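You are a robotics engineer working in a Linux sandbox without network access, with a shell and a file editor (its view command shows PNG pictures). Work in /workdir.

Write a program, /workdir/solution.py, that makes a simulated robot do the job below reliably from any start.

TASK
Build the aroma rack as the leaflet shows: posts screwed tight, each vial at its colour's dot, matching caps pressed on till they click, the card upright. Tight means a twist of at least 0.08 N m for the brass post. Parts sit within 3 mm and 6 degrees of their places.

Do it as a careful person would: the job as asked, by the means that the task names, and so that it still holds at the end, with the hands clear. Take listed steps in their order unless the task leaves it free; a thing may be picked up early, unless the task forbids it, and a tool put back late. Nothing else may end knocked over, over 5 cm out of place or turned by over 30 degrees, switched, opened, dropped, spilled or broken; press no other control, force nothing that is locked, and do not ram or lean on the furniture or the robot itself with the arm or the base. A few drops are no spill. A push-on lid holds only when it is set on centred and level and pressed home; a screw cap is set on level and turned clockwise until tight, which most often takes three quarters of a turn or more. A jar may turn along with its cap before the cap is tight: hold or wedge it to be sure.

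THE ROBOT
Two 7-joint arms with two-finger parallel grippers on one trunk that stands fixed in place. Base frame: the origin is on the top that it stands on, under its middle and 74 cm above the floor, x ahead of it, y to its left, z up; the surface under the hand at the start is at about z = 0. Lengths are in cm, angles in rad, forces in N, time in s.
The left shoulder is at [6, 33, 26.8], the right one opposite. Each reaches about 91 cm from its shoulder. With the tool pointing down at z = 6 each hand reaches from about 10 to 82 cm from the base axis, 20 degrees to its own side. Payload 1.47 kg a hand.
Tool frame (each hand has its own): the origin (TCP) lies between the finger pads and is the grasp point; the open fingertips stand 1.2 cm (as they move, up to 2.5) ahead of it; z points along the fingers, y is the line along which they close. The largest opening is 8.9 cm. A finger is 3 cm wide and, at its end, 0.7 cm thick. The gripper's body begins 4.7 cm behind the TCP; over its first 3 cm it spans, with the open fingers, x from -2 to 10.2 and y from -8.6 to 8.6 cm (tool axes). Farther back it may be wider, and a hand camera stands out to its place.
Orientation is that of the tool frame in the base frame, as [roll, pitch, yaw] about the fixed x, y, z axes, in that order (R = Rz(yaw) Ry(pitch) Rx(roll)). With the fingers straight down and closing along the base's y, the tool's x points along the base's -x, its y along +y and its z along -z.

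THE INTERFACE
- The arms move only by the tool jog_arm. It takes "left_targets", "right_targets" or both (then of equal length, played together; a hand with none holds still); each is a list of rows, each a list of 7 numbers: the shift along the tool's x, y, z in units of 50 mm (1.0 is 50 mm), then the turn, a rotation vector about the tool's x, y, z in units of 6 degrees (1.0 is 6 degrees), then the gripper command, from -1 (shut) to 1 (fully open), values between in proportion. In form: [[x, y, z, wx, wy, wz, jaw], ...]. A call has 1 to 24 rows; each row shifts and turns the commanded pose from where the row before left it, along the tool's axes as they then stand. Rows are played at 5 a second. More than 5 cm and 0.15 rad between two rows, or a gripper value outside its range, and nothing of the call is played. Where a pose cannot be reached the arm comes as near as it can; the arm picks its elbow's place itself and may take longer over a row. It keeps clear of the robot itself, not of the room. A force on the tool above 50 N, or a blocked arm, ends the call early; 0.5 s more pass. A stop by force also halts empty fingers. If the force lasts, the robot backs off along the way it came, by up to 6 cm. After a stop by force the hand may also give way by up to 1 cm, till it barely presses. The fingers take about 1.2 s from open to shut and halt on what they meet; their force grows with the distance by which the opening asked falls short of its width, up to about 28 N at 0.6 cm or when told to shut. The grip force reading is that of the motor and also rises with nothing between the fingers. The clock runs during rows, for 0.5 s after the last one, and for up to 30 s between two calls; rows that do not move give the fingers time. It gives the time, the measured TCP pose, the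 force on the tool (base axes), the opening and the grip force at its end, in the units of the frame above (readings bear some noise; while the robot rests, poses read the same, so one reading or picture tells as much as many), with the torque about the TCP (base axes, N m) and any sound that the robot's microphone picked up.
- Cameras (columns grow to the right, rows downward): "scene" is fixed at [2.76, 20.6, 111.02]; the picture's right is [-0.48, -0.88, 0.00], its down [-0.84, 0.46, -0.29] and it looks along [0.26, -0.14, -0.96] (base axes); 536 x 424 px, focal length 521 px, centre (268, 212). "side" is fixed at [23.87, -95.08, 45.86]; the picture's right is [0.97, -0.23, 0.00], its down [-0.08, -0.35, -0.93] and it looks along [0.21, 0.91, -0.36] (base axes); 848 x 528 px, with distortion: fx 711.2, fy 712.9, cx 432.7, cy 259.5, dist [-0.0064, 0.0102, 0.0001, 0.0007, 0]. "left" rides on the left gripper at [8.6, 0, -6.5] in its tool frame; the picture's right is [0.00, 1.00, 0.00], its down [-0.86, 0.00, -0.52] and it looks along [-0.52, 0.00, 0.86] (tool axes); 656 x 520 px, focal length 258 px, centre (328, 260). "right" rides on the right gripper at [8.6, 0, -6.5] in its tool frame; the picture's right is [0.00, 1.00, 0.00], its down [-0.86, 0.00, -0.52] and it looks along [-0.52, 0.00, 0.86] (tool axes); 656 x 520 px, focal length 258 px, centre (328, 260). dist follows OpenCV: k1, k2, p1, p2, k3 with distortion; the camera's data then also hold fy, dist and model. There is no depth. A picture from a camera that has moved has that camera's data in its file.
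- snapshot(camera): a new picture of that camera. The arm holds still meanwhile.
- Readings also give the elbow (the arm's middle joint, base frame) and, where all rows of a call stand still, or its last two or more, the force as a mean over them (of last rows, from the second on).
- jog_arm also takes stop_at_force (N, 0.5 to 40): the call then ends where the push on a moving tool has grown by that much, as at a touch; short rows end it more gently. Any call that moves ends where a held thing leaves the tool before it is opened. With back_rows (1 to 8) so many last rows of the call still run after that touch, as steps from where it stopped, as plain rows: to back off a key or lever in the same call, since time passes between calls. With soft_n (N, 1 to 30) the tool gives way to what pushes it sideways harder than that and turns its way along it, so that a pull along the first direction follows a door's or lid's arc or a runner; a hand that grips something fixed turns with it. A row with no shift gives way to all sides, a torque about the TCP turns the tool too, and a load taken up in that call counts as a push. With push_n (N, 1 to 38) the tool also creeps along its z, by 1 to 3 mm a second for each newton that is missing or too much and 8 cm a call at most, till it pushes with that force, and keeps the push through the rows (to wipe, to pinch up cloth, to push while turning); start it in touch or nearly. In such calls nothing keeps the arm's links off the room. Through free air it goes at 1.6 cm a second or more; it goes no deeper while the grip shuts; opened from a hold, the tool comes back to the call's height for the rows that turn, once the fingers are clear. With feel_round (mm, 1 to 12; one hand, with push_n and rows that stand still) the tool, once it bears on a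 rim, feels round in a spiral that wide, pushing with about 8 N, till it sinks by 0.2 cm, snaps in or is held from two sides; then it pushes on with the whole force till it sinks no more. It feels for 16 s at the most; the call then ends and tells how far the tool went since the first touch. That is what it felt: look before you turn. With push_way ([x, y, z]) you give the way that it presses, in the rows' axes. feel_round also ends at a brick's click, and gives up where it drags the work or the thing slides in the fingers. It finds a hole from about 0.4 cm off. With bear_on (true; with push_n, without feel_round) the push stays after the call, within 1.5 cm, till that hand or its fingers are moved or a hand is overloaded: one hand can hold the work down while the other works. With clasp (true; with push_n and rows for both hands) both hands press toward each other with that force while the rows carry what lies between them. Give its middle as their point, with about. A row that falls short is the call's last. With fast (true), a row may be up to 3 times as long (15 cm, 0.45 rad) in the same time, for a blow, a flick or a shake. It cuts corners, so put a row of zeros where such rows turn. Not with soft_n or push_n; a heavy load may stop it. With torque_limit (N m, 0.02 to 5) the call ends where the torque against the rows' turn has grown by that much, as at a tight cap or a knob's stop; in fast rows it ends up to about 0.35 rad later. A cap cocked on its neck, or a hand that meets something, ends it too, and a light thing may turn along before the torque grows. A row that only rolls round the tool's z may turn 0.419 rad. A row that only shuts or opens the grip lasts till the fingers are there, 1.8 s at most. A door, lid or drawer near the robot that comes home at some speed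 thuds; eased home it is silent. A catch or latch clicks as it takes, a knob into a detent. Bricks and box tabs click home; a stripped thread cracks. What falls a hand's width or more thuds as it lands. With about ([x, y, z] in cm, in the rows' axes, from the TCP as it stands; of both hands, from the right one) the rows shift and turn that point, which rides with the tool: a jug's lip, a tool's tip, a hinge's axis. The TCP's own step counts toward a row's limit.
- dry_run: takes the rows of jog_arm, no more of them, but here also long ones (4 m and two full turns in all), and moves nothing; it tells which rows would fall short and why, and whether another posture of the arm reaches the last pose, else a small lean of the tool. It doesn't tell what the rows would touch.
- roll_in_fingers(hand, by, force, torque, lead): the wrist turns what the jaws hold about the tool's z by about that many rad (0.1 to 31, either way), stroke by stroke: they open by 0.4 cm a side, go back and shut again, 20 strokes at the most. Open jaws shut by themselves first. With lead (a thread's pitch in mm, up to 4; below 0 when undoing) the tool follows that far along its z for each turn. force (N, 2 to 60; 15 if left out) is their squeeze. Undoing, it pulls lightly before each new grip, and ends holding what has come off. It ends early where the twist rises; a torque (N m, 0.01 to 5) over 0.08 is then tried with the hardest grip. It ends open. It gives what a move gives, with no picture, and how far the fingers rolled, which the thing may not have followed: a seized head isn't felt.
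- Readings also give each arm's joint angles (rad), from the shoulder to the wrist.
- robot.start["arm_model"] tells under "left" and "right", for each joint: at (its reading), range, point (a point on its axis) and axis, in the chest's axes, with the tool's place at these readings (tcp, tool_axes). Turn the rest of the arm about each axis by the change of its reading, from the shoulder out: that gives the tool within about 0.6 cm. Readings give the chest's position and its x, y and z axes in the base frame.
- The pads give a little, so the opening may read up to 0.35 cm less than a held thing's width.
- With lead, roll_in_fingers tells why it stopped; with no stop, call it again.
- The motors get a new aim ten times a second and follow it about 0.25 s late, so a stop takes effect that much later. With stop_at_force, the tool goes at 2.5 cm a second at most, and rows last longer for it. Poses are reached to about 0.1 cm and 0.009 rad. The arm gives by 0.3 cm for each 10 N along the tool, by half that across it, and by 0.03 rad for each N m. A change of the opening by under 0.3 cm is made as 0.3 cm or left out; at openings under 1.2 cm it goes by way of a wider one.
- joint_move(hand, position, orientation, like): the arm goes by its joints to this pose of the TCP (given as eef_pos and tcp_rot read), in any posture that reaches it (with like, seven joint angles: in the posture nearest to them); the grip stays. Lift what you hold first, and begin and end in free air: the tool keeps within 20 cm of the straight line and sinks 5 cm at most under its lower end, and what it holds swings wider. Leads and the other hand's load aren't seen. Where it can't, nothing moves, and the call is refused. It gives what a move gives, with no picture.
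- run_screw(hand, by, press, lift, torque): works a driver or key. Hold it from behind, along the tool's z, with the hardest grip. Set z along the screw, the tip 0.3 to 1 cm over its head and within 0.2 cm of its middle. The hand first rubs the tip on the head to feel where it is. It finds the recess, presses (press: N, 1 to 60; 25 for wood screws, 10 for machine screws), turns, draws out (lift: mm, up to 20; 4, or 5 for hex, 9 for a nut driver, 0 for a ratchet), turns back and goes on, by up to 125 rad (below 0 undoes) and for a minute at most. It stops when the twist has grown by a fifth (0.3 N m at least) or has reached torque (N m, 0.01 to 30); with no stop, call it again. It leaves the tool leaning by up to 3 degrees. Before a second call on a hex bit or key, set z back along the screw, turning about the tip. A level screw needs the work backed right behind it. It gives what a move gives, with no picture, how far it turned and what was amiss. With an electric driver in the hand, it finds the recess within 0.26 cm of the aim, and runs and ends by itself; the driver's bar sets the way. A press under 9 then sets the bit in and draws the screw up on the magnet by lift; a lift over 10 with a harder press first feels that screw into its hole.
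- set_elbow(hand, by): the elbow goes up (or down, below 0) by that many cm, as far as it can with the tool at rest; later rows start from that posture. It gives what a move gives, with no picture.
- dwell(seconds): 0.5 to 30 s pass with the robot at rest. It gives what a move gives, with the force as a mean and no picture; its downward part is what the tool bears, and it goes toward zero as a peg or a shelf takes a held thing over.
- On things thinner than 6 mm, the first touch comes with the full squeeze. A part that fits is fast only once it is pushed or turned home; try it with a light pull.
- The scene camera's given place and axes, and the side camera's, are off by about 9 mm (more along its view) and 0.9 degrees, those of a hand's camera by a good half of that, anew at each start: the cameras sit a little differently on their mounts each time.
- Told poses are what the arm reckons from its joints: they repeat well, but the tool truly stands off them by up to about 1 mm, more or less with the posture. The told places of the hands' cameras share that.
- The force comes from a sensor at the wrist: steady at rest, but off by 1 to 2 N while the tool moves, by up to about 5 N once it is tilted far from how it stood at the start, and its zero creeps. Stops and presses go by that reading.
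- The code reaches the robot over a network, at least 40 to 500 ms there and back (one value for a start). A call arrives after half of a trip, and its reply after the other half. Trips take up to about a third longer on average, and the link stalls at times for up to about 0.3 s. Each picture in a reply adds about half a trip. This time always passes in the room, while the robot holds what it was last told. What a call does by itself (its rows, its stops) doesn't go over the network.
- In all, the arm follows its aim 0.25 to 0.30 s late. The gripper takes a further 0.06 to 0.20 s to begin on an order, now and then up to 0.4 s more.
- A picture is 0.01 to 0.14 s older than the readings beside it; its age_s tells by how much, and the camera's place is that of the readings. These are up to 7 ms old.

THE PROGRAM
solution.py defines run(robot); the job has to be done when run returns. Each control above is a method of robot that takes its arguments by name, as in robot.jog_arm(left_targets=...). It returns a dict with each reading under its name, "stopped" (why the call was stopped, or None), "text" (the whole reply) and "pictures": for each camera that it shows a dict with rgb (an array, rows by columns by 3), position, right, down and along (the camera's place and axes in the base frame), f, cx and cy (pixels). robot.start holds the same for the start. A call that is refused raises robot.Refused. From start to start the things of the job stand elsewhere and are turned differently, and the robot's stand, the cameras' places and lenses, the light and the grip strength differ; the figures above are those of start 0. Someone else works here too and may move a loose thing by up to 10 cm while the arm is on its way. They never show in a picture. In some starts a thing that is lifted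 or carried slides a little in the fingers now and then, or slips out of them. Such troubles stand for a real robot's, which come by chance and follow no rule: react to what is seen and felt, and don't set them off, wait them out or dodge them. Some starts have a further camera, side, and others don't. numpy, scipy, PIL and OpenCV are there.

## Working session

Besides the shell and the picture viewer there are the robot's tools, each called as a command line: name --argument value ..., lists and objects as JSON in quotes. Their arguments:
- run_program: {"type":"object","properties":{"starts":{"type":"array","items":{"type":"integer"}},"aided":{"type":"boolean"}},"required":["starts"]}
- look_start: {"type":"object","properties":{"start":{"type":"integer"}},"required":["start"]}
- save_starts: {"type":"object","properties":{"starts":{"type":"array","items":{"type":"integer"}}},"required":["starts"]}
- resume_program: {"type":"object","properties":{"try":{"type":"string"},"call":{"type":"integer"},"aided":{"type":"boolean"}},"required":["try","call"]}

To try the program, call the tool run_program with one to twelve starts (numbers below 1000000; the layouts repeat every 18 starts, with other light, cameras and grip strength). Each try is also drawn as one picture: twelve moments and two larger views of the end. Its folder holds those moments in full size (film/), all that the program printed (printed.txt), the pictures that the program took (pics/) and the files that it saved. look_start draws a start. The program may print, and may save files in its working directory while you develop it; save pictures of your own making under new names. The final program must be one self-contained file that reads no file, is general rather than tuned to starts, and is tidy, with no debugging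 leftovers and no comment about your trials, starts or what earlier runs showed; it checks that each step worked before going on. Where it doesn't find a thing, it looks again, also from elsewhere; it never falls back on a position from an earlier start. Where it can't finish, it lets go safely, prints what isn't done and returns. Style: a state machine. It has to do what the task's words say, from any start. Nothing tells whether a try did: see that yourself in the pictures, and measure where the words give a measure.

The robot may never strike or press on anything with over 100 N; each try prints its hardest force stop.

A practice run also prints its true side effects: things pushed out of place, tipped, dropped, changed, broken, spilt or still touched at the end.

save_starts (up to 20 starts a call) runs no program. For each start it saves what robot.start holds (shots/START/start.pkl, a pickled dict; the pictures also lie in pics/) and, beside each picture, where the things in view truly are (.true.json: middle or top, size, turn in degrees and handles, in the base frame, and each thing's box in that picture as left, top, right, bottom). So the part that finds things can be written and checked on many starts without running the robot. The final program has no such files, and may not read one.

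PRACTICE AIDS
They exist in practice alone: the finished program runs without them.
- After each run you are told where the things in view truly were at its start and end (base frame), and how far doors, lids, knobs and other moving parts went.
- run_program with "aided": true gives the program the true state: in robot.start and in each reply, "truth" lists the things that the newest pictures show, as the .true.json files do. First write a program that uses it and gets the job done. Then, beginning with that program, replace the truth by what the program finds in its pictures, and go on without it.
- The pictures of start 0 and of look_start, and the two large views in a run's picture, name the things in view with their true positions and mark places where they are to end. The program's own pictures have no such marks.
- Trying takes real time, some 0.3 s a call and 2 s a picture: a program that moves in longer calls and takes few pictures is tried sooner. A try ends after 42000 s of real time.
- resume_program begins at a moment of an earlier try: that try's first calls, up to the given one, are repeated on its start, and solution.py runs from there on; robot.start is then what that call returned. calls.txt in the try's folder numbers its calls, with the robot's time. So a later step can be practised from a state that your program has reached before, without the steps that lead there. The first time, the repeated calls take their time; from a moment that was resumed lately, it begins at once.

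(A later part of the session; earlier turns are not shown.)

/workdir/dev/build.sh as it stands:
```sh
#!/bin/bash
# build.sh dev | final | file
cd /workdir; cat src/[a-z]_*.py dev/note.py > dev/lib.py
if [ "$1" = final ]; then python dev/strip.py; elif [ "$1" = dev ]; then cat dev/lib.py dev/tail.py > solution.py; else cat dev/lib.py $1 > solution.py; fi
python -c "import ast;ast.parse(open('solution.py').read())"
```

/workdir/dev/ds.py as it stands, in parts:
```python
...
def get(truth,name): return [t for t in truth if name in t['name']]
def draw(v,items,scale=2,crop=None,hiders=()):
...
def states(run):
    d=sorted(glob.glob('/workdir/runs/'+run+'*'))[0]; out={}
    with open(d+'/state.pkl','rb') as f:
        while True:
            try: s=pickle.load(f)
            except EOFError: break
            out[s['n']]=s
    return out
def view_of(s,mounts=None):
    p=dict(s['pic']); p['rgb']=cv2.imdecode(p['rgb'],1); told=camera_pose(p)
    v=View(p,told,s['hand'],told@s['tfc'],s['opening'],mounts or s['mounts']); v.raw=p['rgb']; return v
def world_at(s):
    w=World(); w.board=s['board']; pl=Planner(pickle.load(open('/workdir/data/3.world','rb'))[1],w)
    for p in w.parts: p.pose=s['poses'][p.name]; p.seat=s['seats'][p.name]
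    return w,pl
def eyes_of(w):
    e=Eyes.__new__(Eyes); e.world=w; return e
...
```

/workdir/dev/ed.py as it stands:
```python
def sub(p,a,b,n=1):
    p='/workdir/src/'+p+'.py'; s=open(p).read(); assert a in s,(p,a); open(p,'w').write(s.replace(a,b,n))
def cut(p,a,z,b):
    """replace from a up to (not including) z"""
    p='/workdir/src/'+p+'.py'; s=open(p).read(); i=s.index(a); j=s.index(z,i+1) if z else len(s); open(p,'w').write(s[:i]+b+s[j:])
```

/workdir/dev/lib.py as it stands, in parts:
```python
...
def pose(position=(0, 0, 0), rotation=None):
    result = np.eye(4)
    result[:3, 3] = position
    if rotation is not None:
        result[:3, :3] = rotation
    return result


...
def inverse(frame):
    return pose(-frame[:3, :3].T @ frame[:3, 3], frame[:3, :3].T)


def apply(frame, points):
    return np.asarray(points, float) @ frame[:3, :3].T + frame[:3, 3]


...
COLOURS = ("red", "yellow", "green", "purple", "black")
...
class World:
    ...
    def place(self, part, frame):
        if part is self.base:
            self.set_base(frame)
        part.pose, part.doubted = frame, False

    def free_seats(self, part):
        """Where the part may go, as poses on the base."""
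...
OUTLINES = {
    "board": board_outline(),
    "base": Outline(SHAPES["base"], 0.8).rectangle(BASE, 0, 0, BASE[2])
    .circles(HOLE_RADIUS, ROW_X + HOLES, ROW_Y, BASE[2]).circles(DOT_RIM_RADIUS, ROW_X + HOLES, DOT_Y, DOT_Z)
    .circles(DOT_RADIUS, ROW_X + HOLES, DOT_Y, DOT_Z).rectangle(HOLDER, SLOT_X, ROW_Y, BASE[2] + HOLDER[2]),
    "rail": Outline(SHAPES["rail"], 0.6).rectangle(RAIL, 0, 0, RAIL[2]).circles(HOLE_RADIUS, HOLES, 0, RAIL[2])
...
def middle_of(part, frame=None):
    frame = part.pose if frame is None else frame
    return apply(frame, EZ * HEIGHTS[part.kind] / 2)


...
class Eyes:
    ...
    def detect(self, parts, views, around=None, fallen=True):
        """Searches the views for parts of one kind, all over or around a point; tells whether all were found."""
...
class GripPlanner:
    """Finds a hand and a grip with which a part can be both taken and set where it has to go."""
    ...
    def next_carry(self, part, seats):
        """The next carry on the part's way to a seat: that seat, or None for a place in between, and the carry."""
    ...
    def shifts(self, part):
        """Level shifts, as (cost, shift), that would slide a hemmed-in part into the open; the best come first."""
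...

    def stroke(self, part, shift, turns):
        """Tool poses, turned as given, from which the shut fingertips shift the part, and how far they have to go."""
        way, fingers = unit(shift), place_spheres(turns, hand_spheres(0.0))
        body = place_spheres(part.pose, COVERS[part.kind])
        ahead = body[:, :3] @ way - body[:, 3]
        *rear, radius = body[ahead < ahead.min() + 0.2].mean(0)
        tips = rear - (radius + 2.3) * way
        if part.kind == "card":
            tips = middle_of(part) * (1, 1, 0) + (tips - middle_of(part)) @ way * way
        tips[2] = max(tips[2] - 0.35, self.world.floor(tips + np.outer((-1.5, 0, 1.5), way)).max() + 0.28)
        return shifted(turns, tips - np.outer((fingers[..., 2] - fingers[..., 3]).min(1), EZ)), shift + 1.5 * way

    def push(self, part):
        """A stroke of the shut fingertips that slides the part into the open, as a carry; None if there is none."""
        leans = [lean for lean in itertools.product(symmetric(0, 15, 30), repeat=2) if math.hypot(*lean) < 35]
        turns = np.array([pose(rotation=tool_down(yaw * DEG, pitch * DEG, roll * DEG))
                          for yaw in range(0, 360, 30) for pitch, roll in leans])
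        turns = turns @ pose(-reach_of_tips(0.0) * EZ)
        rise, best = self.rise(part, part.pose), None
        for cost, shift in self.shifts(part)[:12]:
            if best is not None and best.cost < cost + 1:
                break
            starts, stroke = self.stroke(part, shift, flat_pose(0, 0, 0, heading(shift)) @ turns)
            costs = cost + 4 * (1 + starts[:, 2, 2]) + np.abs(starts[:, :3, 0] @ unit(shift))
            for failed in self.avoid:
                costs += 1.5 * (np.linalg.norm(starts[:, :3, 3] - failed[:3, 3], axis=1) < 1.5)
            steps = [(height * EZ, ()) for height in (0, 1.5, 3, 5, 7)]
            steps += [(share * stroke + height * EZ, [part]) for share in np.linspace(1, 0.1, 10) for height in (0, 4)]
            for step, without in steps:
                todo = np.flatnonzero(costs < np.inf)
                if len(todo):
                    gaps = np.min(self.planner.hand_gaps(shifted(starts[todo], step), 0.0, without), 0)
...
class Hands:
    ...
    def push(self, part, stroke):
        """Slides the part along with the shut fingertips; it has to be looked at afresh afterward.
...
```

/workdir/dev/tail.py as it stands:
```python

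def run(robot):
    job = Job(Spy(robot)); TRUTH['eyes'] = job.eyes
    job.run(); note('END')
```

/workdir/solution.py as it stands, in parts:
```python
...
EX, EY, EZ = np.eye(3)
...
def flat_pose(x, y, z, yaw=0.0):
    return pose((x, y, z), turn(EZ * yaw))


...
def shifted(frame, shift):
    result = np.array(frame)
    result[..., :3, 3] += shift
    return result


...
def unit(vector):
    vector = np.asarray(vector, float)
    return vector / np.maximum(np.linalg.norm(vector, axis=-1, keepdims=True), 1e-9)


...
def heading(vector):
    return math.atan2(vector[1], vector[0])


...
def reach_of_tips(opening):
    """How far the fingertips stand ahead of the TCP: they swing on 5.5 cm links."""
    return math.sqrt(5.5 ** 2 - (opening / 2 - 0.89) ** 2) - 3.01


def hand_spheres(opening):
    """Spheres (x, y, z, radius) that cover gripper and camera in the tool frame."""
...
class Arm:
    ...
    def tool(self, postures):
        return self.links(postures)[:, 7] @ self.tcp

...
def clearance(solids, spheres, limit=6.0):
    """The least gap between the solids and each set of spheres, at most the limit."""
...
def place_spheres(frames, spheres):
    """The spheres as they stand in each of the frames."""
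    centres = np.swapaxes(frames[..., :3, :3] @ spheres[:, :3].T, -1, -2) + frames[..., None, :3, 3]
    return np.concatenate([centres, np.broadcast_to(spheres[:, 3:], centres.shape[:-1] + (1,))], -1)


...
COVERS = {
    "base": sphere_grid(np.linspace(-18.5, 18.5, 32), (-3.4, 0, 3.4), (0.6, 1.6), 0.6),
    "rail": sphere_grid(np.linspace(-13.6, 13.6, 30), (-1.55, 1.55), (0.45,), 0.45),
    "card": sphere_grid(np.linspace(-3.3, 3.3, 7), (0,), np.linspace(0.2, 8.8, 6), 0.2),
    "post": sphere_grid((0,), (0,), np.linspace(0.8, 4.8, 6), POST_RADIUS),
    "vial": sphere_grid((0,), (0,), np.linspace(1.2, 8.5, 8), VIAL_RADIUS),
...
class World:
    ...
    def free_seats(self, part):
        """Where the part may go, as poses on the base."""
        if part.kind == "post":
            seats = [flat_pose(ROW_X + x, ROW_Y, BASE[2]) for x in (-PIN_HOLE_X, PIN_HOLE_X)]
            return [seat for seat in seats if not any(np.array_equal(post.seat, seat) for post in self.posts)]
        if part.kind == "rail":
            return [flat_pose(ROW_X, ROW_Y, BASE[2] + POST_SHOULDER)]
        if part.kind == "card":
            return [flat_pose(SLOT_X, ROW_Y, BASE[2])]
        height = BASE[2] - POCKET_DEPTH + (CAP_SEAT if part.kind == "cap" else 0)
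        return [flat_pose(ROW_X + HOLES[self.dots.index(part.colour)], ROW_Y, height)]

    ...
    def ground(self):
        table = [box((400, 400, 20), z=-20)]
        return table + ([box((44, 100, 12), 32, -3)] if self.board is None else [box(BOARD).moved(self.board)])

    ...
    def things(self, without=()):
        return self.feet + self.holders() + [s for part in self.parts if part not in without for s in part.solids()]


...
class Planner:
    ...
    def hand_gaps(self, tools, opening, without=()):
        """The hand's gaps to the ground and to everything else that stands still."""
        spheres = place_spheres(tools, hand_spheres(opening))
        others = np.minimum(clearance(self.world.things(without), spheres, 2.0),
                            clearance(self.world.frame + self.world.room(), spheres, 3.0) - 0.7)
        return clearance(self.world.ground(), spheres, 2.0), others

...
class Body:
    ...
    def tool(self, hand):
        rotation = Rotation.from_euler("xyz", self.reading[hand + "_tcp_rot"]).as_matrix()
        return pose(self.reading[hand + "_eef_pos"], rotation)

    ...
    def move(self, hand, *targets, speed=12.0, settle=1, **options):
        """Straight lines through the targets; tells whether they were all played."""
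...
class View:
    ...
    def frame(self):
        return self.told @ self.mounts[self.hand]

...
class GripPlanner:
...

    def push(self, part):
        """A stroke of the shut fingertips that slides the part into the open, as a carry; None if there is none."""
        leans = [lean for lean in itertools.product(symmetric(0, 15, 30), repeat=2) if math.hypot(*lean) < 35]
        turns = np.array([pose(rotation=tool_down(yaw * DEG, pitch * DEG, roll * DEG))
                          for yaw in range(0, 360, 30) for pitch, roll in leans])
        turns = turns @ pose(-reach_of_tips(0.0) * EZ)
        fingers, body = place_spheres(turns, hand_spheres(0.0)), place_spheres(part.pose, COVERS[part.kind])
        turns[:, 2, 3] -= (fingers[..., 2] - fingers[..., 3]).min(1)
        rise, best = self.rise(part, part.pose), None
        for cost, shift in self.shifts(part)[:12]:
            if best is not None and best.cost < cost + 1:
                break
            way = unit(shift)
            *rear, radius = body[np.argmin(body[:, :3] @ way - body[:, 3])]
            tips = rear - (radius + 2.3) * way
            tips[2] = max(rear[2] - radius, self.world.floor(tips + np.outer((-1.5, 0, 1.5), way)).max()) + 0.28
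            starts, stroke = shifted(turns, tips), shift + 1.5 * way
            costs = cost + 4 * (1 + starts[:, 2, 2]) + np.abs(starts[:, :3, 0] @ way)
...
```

View /workdir/v/a.png

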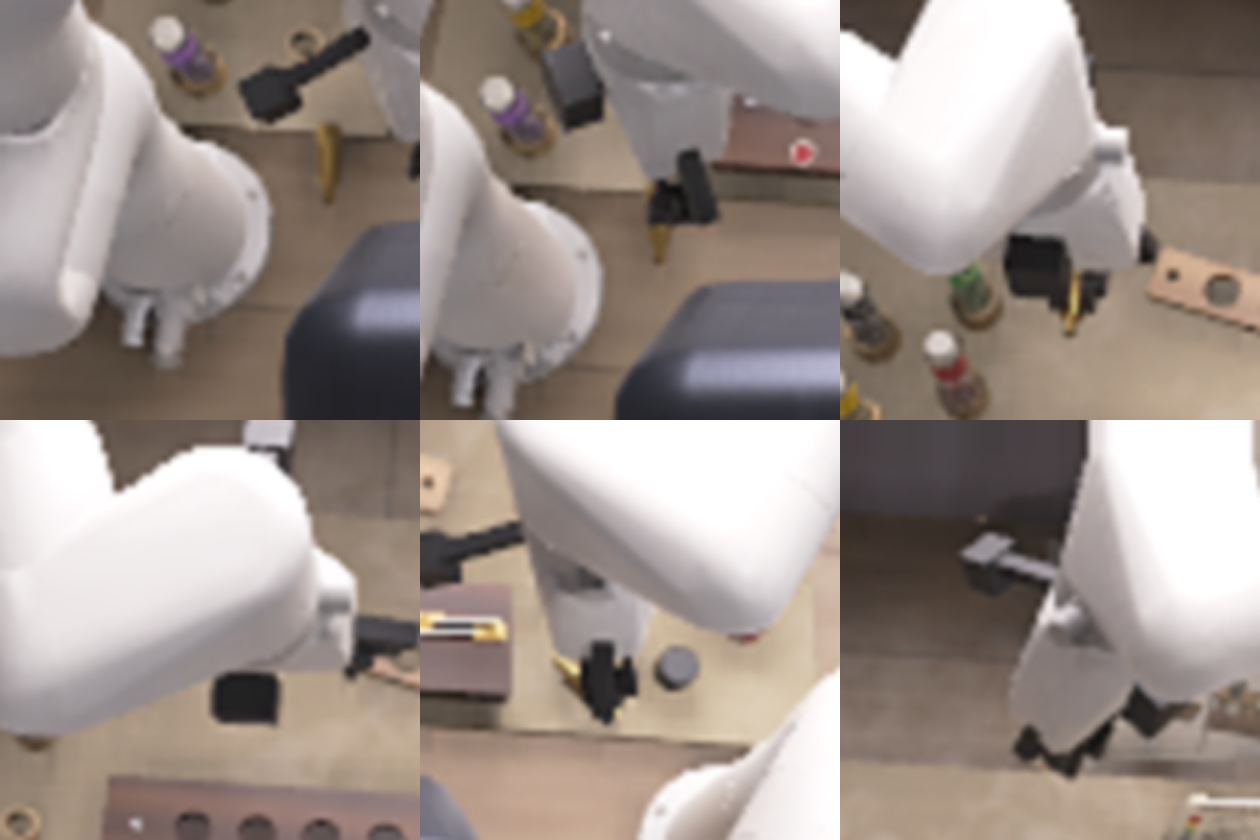

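```bash
cd /workdir; cat src/h_eyes.py
```

```text
# ---------------------------------------------------------------------------------------------
# Looking
# ---------------------------------------------------------------------------------------------

CAMERA, SIGHT = np.array([8.6, 0, -6.5]), unit([-0.27, 0, 0.96])
# Where the right hand looks over its half of the table (x, y, yaw in degrees); the left mirrors it.
SURVEY = ((32, -36, 0), (28, -46, 90), (26, -18, -90), (24, -8, 0), (42, -12, 0), (30, -10, 100))
# Places on the right that the survey shows badly or not at all; those on the left mirror them.
NOOKS = ((2, -20), (4, -46), (-6, -32), (14, -52), (12, -24), (12, 0), (34, -52), (54, -20), (54, 0))
# From which sides each camera looks at the base to be calibrated (yaw, pitch, roll in degrees).
CALIBRATION = ((-100, 22, 0), (-100, -22, 0), (0, 0, 25), (0, 0, -25), (100, 22, 0), (100, -22, 0))
# From which merit on a part counts as seen, and as seen beyond doubt.
SURE, CLEAR = 0.4, 0.8
SHIFTS = symmetric(*np.arange(0.55, 10.5, 0.55))


def camera_pose(picture):
    axes = np.array([picture["right"], picture["down"], picture["along"]], float).T
    return pose(picture["position"], Rotation.from_matrix(axes).as_matrix())


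def aimed_at(point, rotation, distance):
    return pose(point - rotation @ (CAMERA + distance * SIGHT), rotation)


class Eyes:
    """Takes pictures with the hand cameras and keeps the world's poses true to them."""

    def __init__(self, body):
        self.body, self.planner, self.world = body, body.planner, body.planner.world
        self.mounts = {hand: np.eye(4) for hand in HANDS}
        self.tool_from_camera = {hand: inverse(camera_pose(body.reading["pictures"][hand])) @ body.tool(hand)
                                 for hand in HANDS}

    def snap(self, hand):
        picture = self.body.robot.snapshot(camera=hand)["pictures"][hand]
        told = camera_pose(picture)
        return View(picture, told, hand, told @ self.tool_from_camera[hand], self.body.opening(hand), self.mounts)

    def visit(self, hands, tools, costs):
        """Takes a picture from the cheapest of the tool poses that a hand gets to; gives [view] or []."""
        body, tools, options = self.body, np.array(tools), []
        free = np.flatnonzero(np.min(self.planner.hand_gaps(tools, OPEN), 0) > 1.9)
        free = free[np.argsort(np.asarray(costs)[free], kind="stable")[:40]]
        for hand in hands if len(free) else ():
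            postures, strain = self.planner.postures(hand, tools[free, None], OPEN)
            effort = 0.1 * np.abs(postures - body.posture(hand)).max(1) + 0.4 * body.is_parked(hand)
            options += [(cost, hand, tools[index], posture) for cost, index, posture
                        in zip(strain + effort + np.asarray(costs)[free], free, postures) if cost < np.inf]
        for _, hand, tool, posture in sorted(options, key=lambda option: option[0])[:2]:
            try:
                body.reach(hand, tool, posture, OPEN)
            except NoWay as trouble:
                note("visit", trouble)
                continue
            return [self.snap(hand)]
        note("no view", hands, tools[0, :3, 3])
        return []

    def survey(self, hand, lean=-15):
        side, views = 1 if hand == "right" else -1, []
        for x, y, yaw in SURVEY:
            tools = [pose((x, (y + inward) * side, 24), tool_down(yaw * side * DEG, lean * DEG))
                     for inward in (0, 4, 8, 12)]
            views += self.visit([hand], tools, 0.1 * np.arange(4))
        return views

    def calibrate(self, views):
        """Finds how the cameras sit on the hands by looking at the base from many sides."""
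        world, close = self.world, []
        target = apply(world.base.pose, (ROW_X, 0, BASE[2]))
        for hand in sorted(HANDS, key=self.body.is_parked):
            bearing = heading(target - self.planner.arms[hand].foot)
            for yaw, pitch, roll in CALIBRATION:
                tools = [aimed_at(target, tool_down(bearing + (yaw + swing) * DEG, pitch * share * DEG,
                                                    roll * share * DEG), distance)
                         for distance, share, swing in itertools.product((18, 22), (1, 0.6), (0, 20, -20))]
                close += self.visit([hand], tools, 0.1 * np.arange(len(tools)))
        frame, doubt = world.base.pose, doubt_of(1, 0.6, 0.06, 0.05)
        for _ in range(3):
            frame = fit(OUTLINES["base"], frame, views + close, doubt, WIDE, calibrate=MOUNT_DOUBT)
        score = merit(world.base, frame, close or views, [])
        note("calibrated", score, len(close), *[np.r_[m[:3, 3], turn_vector(m[:3, :3]) / DEG] for m in self.mounts.values()],
             part=world.base, frame=frame)
        if score < 0.6:
            self.mounts.update({hand: np.eye(4) for hand in HANDS})
            raise Trouble("the cameras could not be calibrated")
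        world.set_base(frame)
        self.confirm(world.base, close or views)

    def look_at(self, point, earlier=(), without=(), axis=None, distances=(15, 19, 24)):
        """A close, unhindered view of the point, from another side than the earlier views and across the axis."""
        tools = np.array([aimed_at(point, tool_down(yaw * DEG, pitch * DEG), distance) for distance in distances
                          for yaw in range(0, 360, 30) for pitch in (-30, -15, 0, 15)])
        eyes = (tools @ (*CAMERA, 1))[:, :3]
        sights = unit(eyes - point)
        costs = 0.04 * np.linalg.norm(eyes - point, axis=1) + 2 * np.maximum(0, 0.85 - sights[:, 2])
        for view in earlier:
            costs += 3 * np.maximum(0, 0.7 - np.linalg.norm(sights - unit(view.frame[:3, 3] - point), axis=1))
        if axis is not None:
            costs += 2 * np.abs(sights @ axis)
        around = point + np.vstack([np.zeros(3), 1.5 * np.eye(3)[:2], -1.5 * np.eye(3)[:2]])
        solids = [solid for solid in self.world.things(without) + self.world.frame + self.world.room()
                  if solid.distance(point) < 25]
        costs += [0.6 * np.any([solid.hides(around, eye) for solid in solids] or [[False]], 0).sum() for eye in eyes]
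        return self.visit(HANDS, tools, costs)

    def study(self, part):
        """Looks closely at a part from two sides and fits it afresh; tells whether it is there."""
        views, fallen, axis = [], is_fallen(part), part.pose[:3, 2]
        if part.kind == "cap":
            axis = unit(np.cross(EZ, axis))
        for _ in range(2):
            views += self.look_at(middle_of(part), views, [part], axis if fallen else None)
        if fallen and views:
            part.pose = best_fallen(part, [part.pose], views, self.world, self.world.things([part]))
        self.review(views, [part])
        return bool(views) and (self.confirm(part, views) or self.detect([part], views, middle_of(part)))

    def appearance(self, part):
        """The part's outline and what may hide it; base and rail count as one once they are joined."""
        world = self.world
        if part is world.base and world.rail.seat is not None:
            return OUTLINES["rack"], world.things([world.base, world.rail])
        if part is world.card and world.slot_near(part.pose) is None:
            return OUTLINES["dotted card"], world.things([part])
        return OUTLINES[part.kind], world.things([part])

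    def fitted(self, part, frame, views):
        """Fits a resting part from the given pose: how well that holds, and the pose found."""
        outline, hiders = self.appearance(part)
        if part.kind == "card" and self.world.slot_near(frame) is not None:
            return fit_card_in_slot(self.world.slot_near(frame), views, hiders)
        if part.kind not in PAINTED:
            loose = tilt(frame) > 0.7 * DEG
            doubt = doubt_of(0.3, 0.05 if loose else 0.005, 0.01 if loose else 0.0005, 0.03)
            frame = fit(outline, frame, views, doubt, hiders=hiders)
            if part is self.world.card:
                frame = laid_flat(frame, self.world)
        elif is_fallen(part):
            frame = fit_lying(outline, frame, middle_of(part, frame), views, NEAR, hiders, 0.02, 0.01)
        else:
            frame = fit(outline, frame, views, doubt_of(0.4, 0.005, 0.003, 1e-3), hiders=hiders)
        return merit(part, frame, views, hiders, outline), frame

    def refit(self, part, views):
        """Fits a resting part again from where it was: how well that holds, and its pose.

        Base and rail still fit fairly well after a shift along their length, so such shifts are tried too.
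        """
        score, frame = self.fitted(part, part.pose, views)
        if part.kind in ("base", "rail") and SURE / 3 < score < CLEAR:
            other = max((self.fitted(part, frame @ pose(shift * EX), views) for shift in SHIFTS),
                        key=lambda found: found[0])
            if other[0] > max(SURE, score + 0.06):
                return other
        return score, frame

    def confirm(self, part, views, least=SURE):
        """Moves a resting part to where the views show it; tells whether it is about where it was."""
        score, frame = self.refit(part, views)
        note("confirm", part.name, score, frame[:3, 3] - part.pose[:3, 3], part=part, frame=frame)
        moved = length(middle_of(part, frame) - middle_of(part))
        if score > least:
            self.world.place(part, frame)
        return score > least and moved < 1.5

    def in_view(self, part, views):
        """How much of the part's outline the views should show."""
        (outline, hiders), farthest = self.appearance(part), 28 + 0.5 * SHAPES[part.kind][0].half[0]
        return max([len(outline.seen(part.pose, view, hiders)[0]) / len(outline.points) for view in views
                    if length(view.frame[:3, 3] - middle_of(part)) < farthest], default=0)

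    def review(self, views, without):
        """Brings the board and the loose parts up to date that the views show well; notes those that are gone."""
        world = self.world
        if views:
            world.board = fit(OUTLINES["board"], world.board, views, doubt_of(0.03, 1e-3, 1e-4, 3e-4), CLOSE,
                              hiders=world.things())
        for part in world.parts:
            if part not in without and part.pose is not None and part.seat is None and self.in_view(part, views) > 0.45:
                score, frame = self.refit(part, views)
                if score > SURE:
                    world.place(part, frame)
                elif score < SURE / 2:
                    note("doubt", part.name, score, part=part, frame=part.pose)
                    part.doubted = True

    def detect(self, parts, views, around=None, fallen=True):
        """Searches the views for parts of one kind, all over or around a point; tells whether all were found."""
        world, kind = self.world, parts[0].kind
        top = TopView() if around is None else patch_around(around, 16 + SHAPES[kind][0].half[0])
        for part in parts:
            if part.pose is not None:
                part.last = middle_of(part)
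            world.place(part, None)
        if kind not in PAINTED:
            finder = {"base": find_base, "rail": find_rail, "card": find_card}[kind]
            world.place(parts[0], finder(views, world, top))
        else:
            frames = find_standing(parts, views, world, top)
            found = allot(parts, frames, views, world)
            for group in [parts] if kind == "post" else [[part] for part in parts]:
                if fallen and (kind == "post" or found.get(group[0], (0,))[0] < 0.55):
                    frames += find_fallen(group, views, world, top)
            for part, (score, frame) in (allot(parts, frames, views, world) if fallen else found).items():
                note("detect", part.name, score, frame[:3, 3], part=part, frame=frame) if score < 0.55 or len(parts) == 1 else None
                world.place(part, frame if score > SURE else None)
                part.doubted = score < 0.55
        return all(part.pose is not None for part in parts)

    def seek(self, part):
        """Looks for a part: where it was last, then all over the table, then in every nook."""
        last, views = part.last if part.pose is None else middle_of(part), []
        if last is not None:
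            last = np.array([*last[:2], 1.5])
            for distances in ((26, 30), (26, 30), (20, 26, 32)):
                views += self.look_at(last, views, [part], distances=distances)
                if len(views) > 1 and self.detect([part], views, last):
                    return
            for hand in sorted(HANDS, key=self.body.is_parked):
                views = self.survey(hand, -5)
                if views and self.detect([part], views):
                    return
        side = 1 if part.kind in ("cap", "card") else -1
        for x, y in [(x, y * mirror) for mirror in (side, -side) for x, y in NOOKS]:
            point = np.array([x, y, 1.0])
            views = self.look_at(point, distances=(22, 28, 34))
            views += self.look_at(point, views, distances=(22, 28, 34))
            if views and self.detect([part], views, point):
                return
        raise Hopeless(f"the {part.name} is nowhere to be seen")
```

```bash
cd /workdir/dev; cat > t90.py <<'E'
from ds import *
ims=[]; out=[]
for run,n in (('051_start489',239),('051_start475',295),('051_start475',273),('050_start473',None),('050_start482',None),('050_start471',316)):
    S=states(run); n=n or max(S); s=S[n]; w,pl=world_at(s); w.dots=list(COLOURS); G=GripPlanner(pl); p=w.card
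    t=get(s['truth'],'key card')[0]; vs=[view_of(S[k]) for k in (n-1,n)]
    eyes_of(w).detect([p],vs,np.array(t['centre']))
    out.append((run,n,p.pose))
    if p.pose is None: print(run,'none'); ims.append(np.zeros((420,420,3),np.uint8)); continue
    t0=time.time(); seat,c=G.next_carry(p,w.free_seats(p)); st=G.push(p)
    print(run,'err',middle_of(p)-t['centre'],'card',apply(inverse(w.board),middle_of(p)),'z',p.pose[:3,2],'y',p.pose[:3,1],'grip',c and round(c.cost,1),'push',st and (round(st.cost,1),(st.place.frame-p.pose)[:3,3]),len(G.shifts(p)),round(time.time()-t0))
    v=view_of(s); ims.append(draw(v,[(OUTLINES['card'],p.pose)],1.5,(middle_of(p),420)))
cv2.imwrite('/workdir/v/a.png',np.vstack([np.hstack(ims[:3]),np.hstack(ims[3:])])); pickle.dump(out,open('/tmp/cards.pkl','wb'))
E
python t90.py
```

```text
051_start489 none
051_start475 err [-0.1  -0.14  0.2 ] card [  0.49 -12.9    1.2 ] z [ 0.11  0.99 -0.01] y [-0.03  0.01  1.  ] grip None push (np.float64(-3.2), array([ 3.97, -0.45,  0.  ])) 47 1
051_start475 err [-0.06  0.05 -0.27] card [ -0.11 -12.6    1.92] z [0.12 0.99 0.03] y [ 0.27 -0.06  0.96] grip None push (np.float64(-1.8), array([ 6.95, -0.84,  0.  ])) 33 1
050_start473 err [-0.05 -0.07  0.04] card [-18.06 -13.92   0.74] z [0.02 1.   0.01] y [-0.14 -0.01  0.99] grip None push (np.float64(-0.6), array([-5.98,  3.64,  0.  ])) 22 1
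050_start482 err [ 0.12 -0.04  0.1 ] card [-16.28 -12.73   1.99] z [-0.01  1.   -0.01] y [-0.52  0.    0.86] grip None push (np.float64(-0.8), array([-4.  , -0.02,  0.  ])) 24 1
050_start471 err [ 0.17 -0.17 -0.2 ] card [  9.99 -24.23   1.81] z [ 0.97 -0.26  0.01] y [0.06 0.27 0.96] grip None push None 35 1
```

```bash
cd /workdir/dev; cat > _e.py <<'E'
from ed import *
cut('i_grip','''    def stroke(self''','''    def push(self''','''    def behind(self, part, way):
        """Where the fingertips start to push the part that way; None if they would pass over it."""
        body, middle = place_spheres(part.pose, COVERS[part.kind]), middle_of(part)
        ahead = body[:, :3] @ way - body[:, 3]
        *rear, radius = body[ahead < ahead.min() + 0.2].mean(0)
        tips = rear - (radius + 2.3) * way
        if part.kind == "card":
            tips = middle + (tips - middle) @ way * way
        floor = self.world.floor(tips + np.outer((-1.5, 0, 1.5), way)).max()
        tips[2] = max(rear[2] - 0.35, floor + 0.28)
        return tips if floor < rear[2] + 0.2 else None

''')
sub('i_grip','''        turns = turns @ pose(-reach_of_tips(0.0) * EZ)
''','''        turns = turns @ pose(-reach_of_tips(0.0) * EZ)
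        fingers = place_spheres(turns, hand_spheres(0.0))
        turns[:, 2, 3] -= (fingers[..., 2] - fingers[..., 3]).min(1)
''')
sub('i_grip','self.shifts(part)[:12]','self.shifts(part)')
sub('i_grip','''            starts, stroke = self.stroke(part, shift, flat_pose(0, 0, 0, heading(shift)) @ turns)
''','''            tips, stroke = self.behind(part, unit(shift)), shift + 1.5 * unit(shift)
            if tips is None:
                continue
            starts = flat_pose(*tips, heading(shift)) @ turns
''')
sub('j_hands','''        if part.kind == "card":
            body.move(hand, shifted(body.aim[hand], -0.7''','''        if part.kind == "card" and body.planner.hand_gaps(way.tool[None], 0.0)[0][0] < 0.35:
            body.move(hand, shifted(body.aim[hand], -0.7''')
E
python _e.py; cd ..; dev/build.sh dev; cp data/final_047.py solution.py; cd dev; sed -i 's/for k in (n-1,n)\]/for k in (range(n-1,n+1) if n!=239 else range(236,240))]/' t90.py; python t90.py
```

```text
051_start489 err [6.65 3.45 9.45] card [ 19.55 -24.35  11.14] z [0.11 0.99 0.12] y [-0.99  0.1   0.06] grip None push (np.float64(-1.3), array([ 1.74, 15.91,  0.  ])) 30 3
051_start475 err [-0.1  -0.14  0.2 ] card [  0.49 -12.9    1.2 ] z [ 0.11  0.99 -0.01] y [-0.03  0.01  1.  ] grip None push (np.float64(-1.7), array([ -1.81, -15.9 ,   0.  ])) 47 1
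051_start475 err [-0.06  0.05 -0.27] card [ -0.11 -12.6    1.92] z [0.12 0.99 0.03] y [ 0.27 -0.06  0.96] grip None push (np.float64(-1.7), array([ -1.93, -15.88,   0.  ])) 33 1
050_start473 err [-0.05 -0.07  0.04] card [-18.06 -13.92   0.74] z [0.02 1.   0.01] y [-0.14 -0.01  0.99] grip None push (np.float64(4.8), array([ 1.92, -3.51,  0.  ])) 22 2
050_start482 err [ 0.12 -0.04  0.1 ] card [-16.28 -12.73   1.99] z [-0.01  1.   -0.01] y [-0.52  0.    0.86] grip None push (np.float64(-0.8), array([-4.  , -0.02,  0.  ])) 24 1
050_start471 err [ 0.17 -0.17 -0.2 ] card [  9.99 -24.23   1.81] z [ 0.97 -0.26  0.01] y [0.06 0.27 0.96] grip None push (np.float64(-1.9), array([-2.89, 10.61,  0.  ])) 35 1
```

View /workdir/v/a.png

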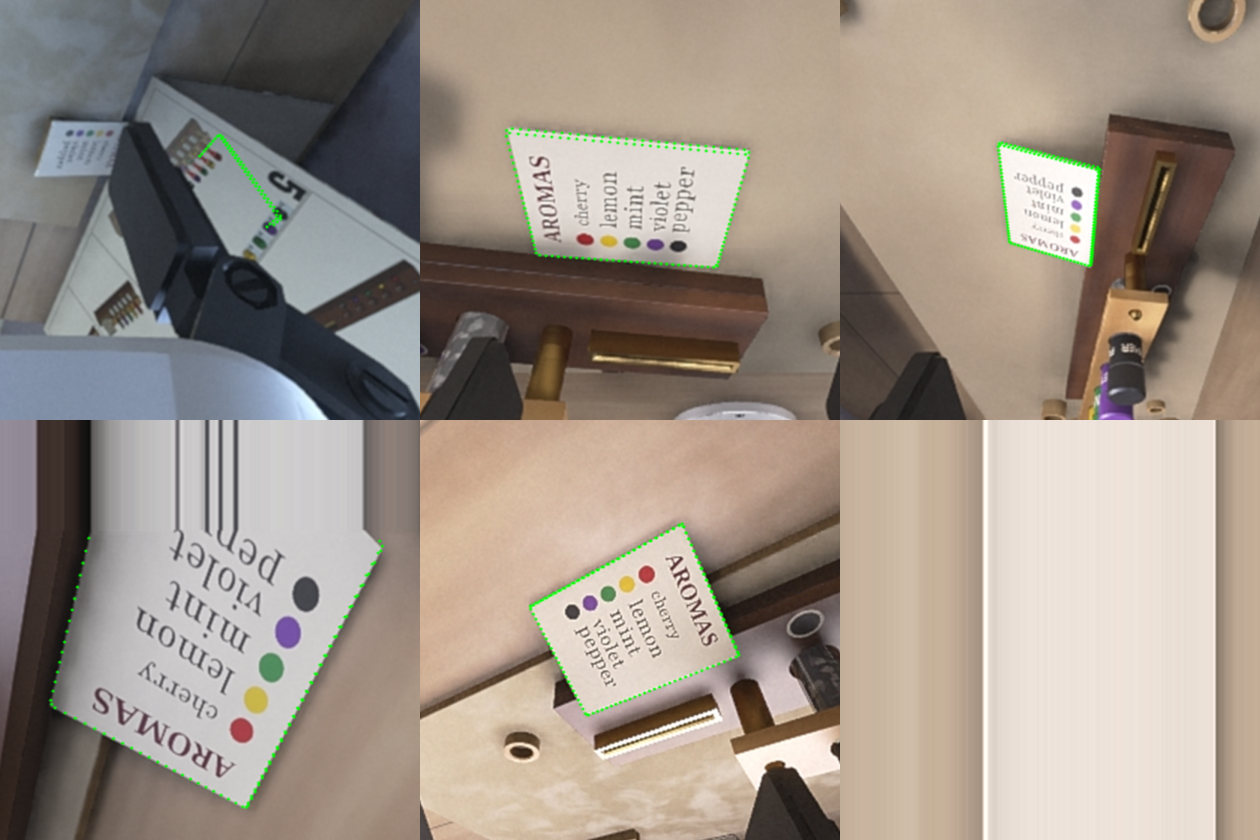

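```bash
cd /workdir; awk '/^def fit_card_in_slot|^def laid_flat|^DOT_ROWS/{f=1} f' src/g_find.py | head -150
```

```text
DOT_ROWS = [(height, 0) for height in (0.3, 1.4, 3.4, 6.0, 9.0, 12.5)] + [
    (floor + CARD_DOTS[2, 2] * math.sin(slope * DEG), slope) for floor in (0.5, 2.7) for slope in (90, 70, 45)]
MOUNT_DOUBT = np.array([0.3, 0.3, 0.8, 0.01, 0.01, 0.01])
# Radius, lower and upper end of the coloured stretch of the round parts.
PAINTED = {"post": (POST_RADIUS, 0, POST_SHOULDER), "vial": (VIAL_RADIUS, *BAND), "cap": (CAP_RADIUS, 0, CAP_RIM)}


class TopView:
    """A patch of the table as a grid, on which pictures are laid out as if seen from above."""

    def __init__(self, low=TABLE_LOW, high=TABLE_HIGH, step=0.15):
        self.low, self.step = np.maximum(low, TABLE_LOW), step
        axes = [np.arange(a, max(b, a + 1), step) for a, b in zip(self.low, np.minimum(high, TABLE_HIGH))]
        self.points = np.stack(np.meshgrid(*axes, [0.0], indexing="ij"), -1)[:, :, 0].astype(np.float32)

    def lay(self, view, image, height):
        """The image on the grid at that height, and how much each cell of it is worth."""
        frame = view.frame.astype(np.float32)
        offsets = self.points - frame[:3, 3]
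        offsets[..., 2] += height
        local = cv2.transform(offsets, frame[:3, :3].T)
        pixels = view.centre.astype(np.float32) + view.focus * local[..., :2] / np.maximum(local[..., 2:], 0.1)
        steepness = -offsets[..., 2] / np.sqrt(np.einsum("ijk,ijk->ij", offsets, offsets))
        worth = view.read(view.clear, pixels / 8) * np.clip(5 * (steepness - 0.5), 0, 1)
        return view.read(image, pixels), worth * cv2.inRange(pixels, (4, 4), tuple(view.size - 5.0)) / 255

    def edge_field(self, views, height):
        """The edges that the views agree on at that height, as doubled angles of their normals."""
        field, total = 0.0, 0.0
        for view in views:
            lab, worth = self.lay(view, view.lab, height)
            dx, dy = (cv2.Sobel(lab, -1, *order, scale=1 / 8) for order in ((0, 1), (1, 0)))
            xx, yy, xy = ((a * b).sum(-1) for a, b in ((dx, dx), (dy, dy), (dx, dy)))
            field = field + np.dstack([xx - yy, 2 * xy]) * (worth / (xx + yy + 1.5 ** 2))[..., None]
            total = total + worth
        return field / np.maximum(total, min(len(views), 1.5))[..., None]

    def match(self, field, outline, yaw=0.0):
        """For each cell, how well the edges follow a flat outline that is centred on it."""
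        cells = np.round((outline.points @ turn(EZ * yaw).T)[:, :2] / self.step).astype(int)
        angles = 2 * (np.arctan2(outline.tangents[:, 1], outline.tangents[:, 0]) + yaw)
        half = np.abs(cells).max(0)
        result = 0.0
        for channel, weights in enumerate((np.cos(angles), np.sin(angles))):
            kernel = np.zeros(2 * half + 1, np.float32)
            np.add.at(kernel, tuple((cells + half).T), -weights / len(cells))
            result = result + cv2.filter2D(field[..., channel], -1, kernel, borderType=cv2.BORDER_CONSTANT)
        return result

    def rings(self, field, radius):
        return self.match(field, Outline([], 0.1).circles(radius, [0], 0, 0))

    def peaks(self, scores, count, apart=1.2, least=0.0):
        size = 2 * round(apart / self.step) + 1
        tops = (scores >= cv2.dilate(scores, np.ones((size, size), np.uint8))) & (scores > least)
        return self.points[tops][np.argsort(-scores[tops])[:count]].astype(float)

    def read(self, scores, points):
        cells = ((points[..., :2] - self.low) / self.step)[..., ::-1].astype(np.float32)
        return cv2.remap(scores, cells, None, cv2.INTER_LINEAR)

    def rows(self, combs, count, yaws):
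        """Poses at which rows of five circles, given as (ring scores, sideways offset), fit best."""
        middles = self.peaks(combs[0][0], 60)
        if not len(middles):
            return []
        along = np.array([level(yaw) for yaw in yaws])
        scores = np.mean([np.sqrt(np.maximum(self.read(cv2.dilate(rings, None), middles[:, None] + x * along
                                                       + y * np.cross(EZ, along)), 0))
                          for rings, y in combs for x in HOLES], 0)
        return [(scores[index].max(), flat_pose(*middles[index], yaws[scores[index].argmax()]))
                for index in np.argsort(-scores.max(1))[:count]]

    def colour_map(self, views, colour, height):
        """How much the views agree on seeing the colour at that height over each cell."""
        agreed, total = 0.0, 0.0
        for view in views:
            layer, worth = self.lay(view, view.likeness(colour), height)
            agreed, total = agreed + layer * worth, total + worth
        return agreed / np.maximum(total, 0.7)


def patch_around(point, reach):
    return TopView(point[:2] - reach, point[:2] + reach)


def middle_of(part, frame=None):
    frame = part.pose if frame is None else frame
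    return apply(frame, EZ * HEIGHTS[part.kind] / 2)


def is_fallen(part):
    return part.kind in PAINTED and abs(part.pose[2, 2]) < 0.97


def nearest_views(views, point, count, hiders=()):
    views = [view for view in views if view.shows(point[None], hiders, 12)[0]]
    return sorted(views, key=lambda view: length(view.frame[:3, 3] - point))[:count]


def doubt_of(shift, rise, lean, spin):
    return np.array([shift, shift, rise, lean, lean, spin])


def fit_lying(outline, frame, middle, views, reaches, hiders=(), rise=0.3, lean=0.15):
    """Fits a round part that lies on its side, or leans on a low edge."""
    pivot = flat_pose(*middle, heading(frame[:3, 2]))
    return fit(outline, frame, views, np.array([0.6, 0.6, rise, 1e-3, lean, 0.25]), reaches, pivot, hiders)


def colour_share(part, frame, views, hiders=(), colour=None):
    """How much of the part's coloured stretch has its colour, if the part were at that pose."""
    radius, low, high = PAINTED[part.kind]
    outward = np.array([level(angle) for angle in np.arange(16) * math.pi / 8])
    shares = np.array([0.2, 0.4, 0.6, 0.8])
    points = (radius * outward + np.multiply.outer(low + shares * (high - low), EZ)[:, None]).reshape(-1, 3)
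    normals = np.tile(outward, (4, 1))
    if part.kind != "vial":
        points = np.vstack([points, 0.7 * radius * outward + high * EZ, 0.7 * radius * outward])
        normals = np.vstack([normals, np.tile(EZ, (16, 1)), np.tile(-EZ, (16, 1))])
    points, normals, found = apply(frame, points), normals @ frame[:3, :3].T, []
    for view in views:
        shown = view.shows(points, hiders) & ((unit(view.frame[:3, 3] - points) * normals).sum(1) > 0.25)
        if shown.any():
            image = view.likeness(colour or part.colour or "brass")
            found += list(view.read(image, view.project(points[shown])[None])[0])
    return float(np.mean(found)) if len(found) >= 4 else None


def find_board(views):
    """Matches the board's edges and rings; beyond its end lies warmer wood, unlike beyond the table's."""
    top, outline = TopView(step=0.25), Outline([], 1.0).rectangle(BOARD, 0, 0, BOARD_TOP)
    field, warmth = top.edge_field(views, BOARD_TOP), cv2.blur(top.colour_map(views, "warm", BOARD_TOP), (9, 90))
    rings = cv2.dilate(top.rings(top.edge_field(views, BOARD_TOP + RING_HEIGHT), RING_RADIUS), None, iterations=2)
    beyond, within = (top.read(warmth, top.points - (BOARD[1] / 2 + step) * EY) for step in (2.5, -2.5))
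    likely = (np.abs(top.points[..., 0] - 33) < 14) & (np.abs(top.points[..., 1]) < 20)
    scores = {}
    for yaw in np.arange(-6, 6.1, 0.5) * DEG:
        ringed = sum(top.read(rings, top.points + turn(EZ * yaw) @ (x, y, 0)) for x, y in BOARD_RINGS)
        scores[yaw] = likely * (top.match(field, outline, yaw) + 0.2 * ringed + np.minimum(beyond - within, 0.04))
    yaw = max(scores, key=lambda angle: scores[angle].max())
    note("board", scores[yaw].max(), np.where(np.abs(top.points[..., 1] - top.points.reshape(-1, 3)[scores[yaw].argmax()][1]) > 3, scores[yaw], 0).max())
    frame = flat_pose(*top.points.reshape(-1, 3)[scores[yaw].argmax()], yaw)
    frame = fit(outline, frame, views, doubt_of(0.5, 1e-3, 1e-4, 0.01))
    return frame if support(outline, frame, views)[0] > 0.15 else None


def find_base(views, world, top):
    """Looks in each view by itself, so that the cameras need not be calibrated yet."""
    guesses, outline = [], OUTLINES["base" if world.rail.seat is None else "rack"]
```

```bash
cd /workdir; awk '/^def fit_card_in_slot/{f=1} /^def find_standing|^def allot/{f=0} f' src/g_find.py | head -120; grep -n "^def " src/g_find.py
```

```text
def fit_card_in_slot(slot, views, hiders, across=0.06):
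    """Fits the card in a slot, in which it has play to lean: how well that holds, and its pose."""
    doubt, found = np.array([0.15, across, 0.02, 0.05, 0.003, 0.012]), []
    for angle in symmetric(0, 2.5, 5):
        frame = fit(OUTLINES["card"], slot @ pose(rotation=turn(EX * angle * DEG)), views, doubt, NEAR, slot, hiders)
        score, amount = support(OUTLINES["card"], frame, views, hiders)
        found.append((score * min(1, amount / 0.3), frame))
    return max(found, key=lambda entry: entry[0])


def find_card(views, world, top):
    """Looks for the card upright in its stand or its slot, and else wherever it may have fallen."""
    hiders, found = world.things([world.card]), [(0.35, None)]
    for slot in world.card_slots():
        near = nearest_views(views, apply(slot, 7 * EZ), 4)
        found += [fit_card_in_slot(slot, near, hiders)] if near else []
    if max(score for score, _ in found) < 0.55:
        found += find_fallen_card(views, world, top)
    return max(found, key=lambda entry: entry[0])[1]


def dot_rows(view, top):
    """Where the view shows the card's row of dots, as (score, pose at the middle dot with z along the row)."""
    yaws, rows = np.arange(0, 360, 4) * DEG, []
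    for height, slope in DOT_ROWS:
        ways = np.array([level(yaw) * math.cos(slope * DEG) + EZ * math.sin(slope * DEG) for yaw in yaws])
        steps = np.multiply.outer(CARD_DOTS[:, 2] - CARD_DOTS[2, 2], ways)
        maps = [cv2.blur(top.colour_map([view], colour, height + step[0, 2]), (3, 3))
                for colour, step in zip(HUES, steps)]
        middles = top.peaks(maps[2], 8, 0.5, 0.1)
        if len(middles):
            scores = np.mean([np.sqrt(top.read(image, middles[:, None] + step)) for image, step in zip(maps, steps)], 0)
            middle, way = np.unravel_index(scores.argmax(), scores.shape)
            rows.append((scores.max(), axis_pose(middles[middle] + height * EZ, ways[way])))
    return [row for row in rows if row[0] > 0.5]


def find_fallen_card(views, world, top):
    """Poses, as (score, pose), of a card that lies, leans or stands free."""
    outline, hiders, starts, found = OUTLINES["dotted card"], world.things([world.card]), [], []
    rows = [(score, row, view) for view in views for score, row in dot_rows(view, top)]
    for _, row, view in sorted(rows, key=lambda entry: -entry[0])[:8]:
        for spin, pitch in itertools.product(range(0, 360, 20), symmetric(0, 15, 35)):
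            frame = row @ pose(rotation=turn(EZ * spin * DEG) @ turn(EX * pitch * DEG)) @ pose(-CARD_DOTS[2])
            if unit(view.frame[:3, 3] - row[:3, 3]) @ frame[:3, 1] > 0.2:
                frame = fit(outline, frame, [view], doubt_of(1.0, 1.5, 0.15, 0.1), WIDE[2:], pose(row[:3, 3]), hiders)
                score, amount = support(outline, frame, [view], hiders)
                starts.append((score * min(1, amount / 0.35), frame, view))
    for _, frame, view in sorted(starts, key=lambda entry: -entry[0])[:40]:
        pivot = pose(apply(frame, CARD_DOTS[2]))
        near = nearest_views(views, pivot[:3, 3], 4) or [view]
        frame = fit(outline, frame, near, doubt_of(0.5, 0.5, 0.05, 0.03), NEAR, pivot, hiders)
        score, amount = support(outline, frame, near, hiders)
        found.append((score * min(1, amount / 0.35), frame))
    return [(score, laid_flat(frame, world)) for score, frame in found if score > 0.45]


def laid_flat(frame, world):
    """The card's pose, with the fit's small errors taken out where it lies flat on something."""
    under = apply(frame, COVERS["card"][:, :3] - CARD[1] / 2 * EY)
    floor = world.floor(under).max()
    if np.abs(under[:, 2] - floor).max() > 0.25:
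        return frame
    return pose((*frame[:2, 3], floor + CARD[1] / 2), align(frame[:3, 1], EZ) @ frame[:3, :3])


def pin_evidence(frame, views, hiders):
    """Above zero if a thin pin stands out where the post's pose puts it, below if none does."""
    axis, found = apply(frame, np.outer(np.linspace(POST_SHOULDER + 0.3, PIN_TOP + 0.1, 6), EZ)), []
    for view in views:
        across = unit(np.cross(frame[:3, 2], view.frame[:3, 3] - axis[0]))
        points = axis[:, None] + np.outer((-0.6, -0.25, 0, 0.25, 0.6), across)
        shown = view.shows(points.reshape(-1, 3), [*hiders, SHAPES["post"][0].moved(frame)]).reshape(-1, 5).all(1)
        lab = view.read(view.lab, view.project(points))[shown]
        found += list(np.linalg.norm(lab[:, 1:4, None] - lab[:, None, ::4], axis=-1).min(2).mean(1) / PIN_CONTRAST - 1)
    return sum(found) / (len(found) + 4)


def filling_evidence(frame, views, hiders):
    """Above zero if the speckled filling is where the vial's pose puts it, below if it is not."""
    points, found = apply(frame, np.outer(FILLING, EZ)), []
    for view in views:
        speckles = view.read(view.likeness("speckled"), view.project(points)[None])[0]
        found += list(2 * speckles[view.shows(points, hiders)] - 1)
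    return sum(found) / (len(found) + 4)


def hollow_evidence(frame, views, hiders):
    """Above zero if the cap's dark hollow and its plain top are where the pose puts them, below if not."""
    outward, found = np.array([level(angle) for angle in np.arange(20) * math.pi / 10]), []
    for view in views:
        sight = view.frame[:3, 3] - apply(frame, EZ * CAP_HEIGHT / 2)
        facing = unit(sight) @ frame[:3, 2]
        end = EZ * (CAP_HEIGHT - 0.07 if facing > 0 else 0.07)
        points = apply(frame, outward[:, None] * [[CAP_BORE + 0.12], [CAP_BORE - 0.2]] + end)
        shown = view.shows(points.reshape(-1, 3), hiders).reshape(-1, 2).all(1)
        if shown.sum() > 10 and abs(facing) > 0.3 and length(sight) < 32:
            rim, inside = view.read(view.lab, view.project(points))[shown, :, 0].T + 8
            found.append(-facing * np.clip(np.median(np.log(rim / inside)) / HOLLOW_SHADE - 1, -0.6, 1.5))
    return sum(found) / (len(found) + 0.2)


END_EVIDENCE = {"post": pin_evidence, "vial": filling_evidence, "cap": hollow_evidence}


def end_for_end(part, frame):
    """The round part's pose with its ends swapped about the middle of its coloured stretch."""
    return frame @ pose(EZ * (CAP_HEIGHT if part.kind == "cap" else sum(PAINTED[part.kind][1:])), turn(EY * math.pi))


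def merit(part, frame, views, hiders, outline=None, by_colour=False):
    """How well the views bear out that the part is at that pose, from 0 to 1.

    Glare or shade may hide a colour, so clear edges count without it, unless parts are told apart by colour.
    """
    score, amount = support(outline or OUTLINES[part.kind], frame, views, hiders)
    if part.kind in PAINTED:
        share = colour_share(part, frame, views, hiders)
        score *= min(1, max(0.7 if share is None else share / 0.4, 0 if by_colour else (score - 0.4) / 0.25))
    if part.kind == "cap":
95:def patch_around(point, reach):
99:def middle_of(part, frame=None):
104:def is_fallen(part):
108:def nearest_views(views, point, count, hiders=()):
113:def doubt_of(shift, rise, lean, spin):
117:def fit_lying(outline, frame, middle, views, reaches, hiders=(), rise=0.3, lean=0.15):
123:def colour_share(part, frame, views, hiders=(), colour=None):
142:def find_board(views):
160:def find_base(views, world, top):
181:def dot_colours(base, views):
195:def bedded(part, frame, world):
204:def find_rail(views, world, top):
230:def fit_card_in_slot(slot, views, hiders, across=0.06):
240:def find_card(views, world, top):
251:def dot_rows(view, top):
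267:def find_fallen_card(views, world, top):
287:def laid_flat(frame, world):
296:def pin_evidence(frame, views, hiders):
308:def filling_evidence(frame, views, hiders):
317:def hollow_evidence(frame, views, hiders):
335:def end_for_end(part, frame):
340:def merit(part, frame, views, hiders, outline=None, by_colour=False):
354:def colour_spots(part, views, world, top, heights):
369:def free_spots(spots, world, parts, height):
376:def find_standing(parts, views, world, top):
394:def fallen_guesses(part, spot, views, world):
423:def rested(part, frame, world):
437:def best_fallen(part, starts, views, world, hiders):
461:def find_fallen(parts, views, world, top):
471:def allot(parts, frames, views, world):
```

```bash
cd /workdir/dev; cat > _e.py <<'E'
from ed import *
sub('g_find','''    """Poses, as (score, pose), of a card that lies, leans or stands free."""
    outline, hiders, starts, found = OUTLINES["dotted card"], world.things([world.card]), [], []
''','''    """Poses, as (score, pose), of a card that lies, leans or stands free.

    The leaflet shows such dots too, but a card fitted to those would hang in the air.
    """
    outline, hiders, starts, found = OUTLINES["dotted card"], world.things([world.card]), [], []

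    def hovering(frame):
        return clearance(world.ground() + hiders, place_spheres(frame[None], COVERS["card"]))[0]

''')
sub('g_find','''                starts.append((score * min(1, amount / 0.35), frame, view))
''','''                starts.append((score * min(1, amount / 0.35) * (hovering(frame) < 3.0), frame, view))
''')
sub('g_find','''for score, frame in found if score > 0.45]''','''for score, frame in found if score > 0.45 and hovering(frame) < 1.2]''')
E
python _e.py; cd ..; dev/build.sh dev; cp data/final_047.py solution.py; cd dev; cat > t91.py <<'E'
from ds import *
S=states('051_start489'); ims=[]
for n in range(231,240):
    s=S[n]; w,pl=world_at(s); w.dots=list(COLOURS); G=GripPlanner(pl); p=w.card
    t=get(S[239]['truth'],'key card')[0]; vs=[view_of(S[k]) for k in range(max(231,n-2),n+1)]
    eyes_of(w).detect([p],vs,np.array(t['centre']))
    print(n,s['hand'],None if p.pose is None else middle_of(p)-t['centre'])
    ims.append(cv2.resize(view_of(s).raw[:,:,::-1],None,fx=0.65,fy=0.65))
    if p.pose is not None and n<234:
        seat,c=G.next_carry(p,w.free_seats(p)); st=G.push(p); print('grip',c and round(c.cost,1),'push',st and (round(st.cost,1),(st.place.frame-p.pose)[:3,3]))
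cv2.imwrite('/workdir/v/a.png',np.vstack([np.hstack(ims[i:i+3]) for i in (0,3,6)]))
E
python t91.py
```

```text
231 right None
232 right None
233 right None
234 right None
235 right None
236 right [15.48  4.42  1.63]
237 right [15.48  4.42  1.63]
238 right None
239 right None
```

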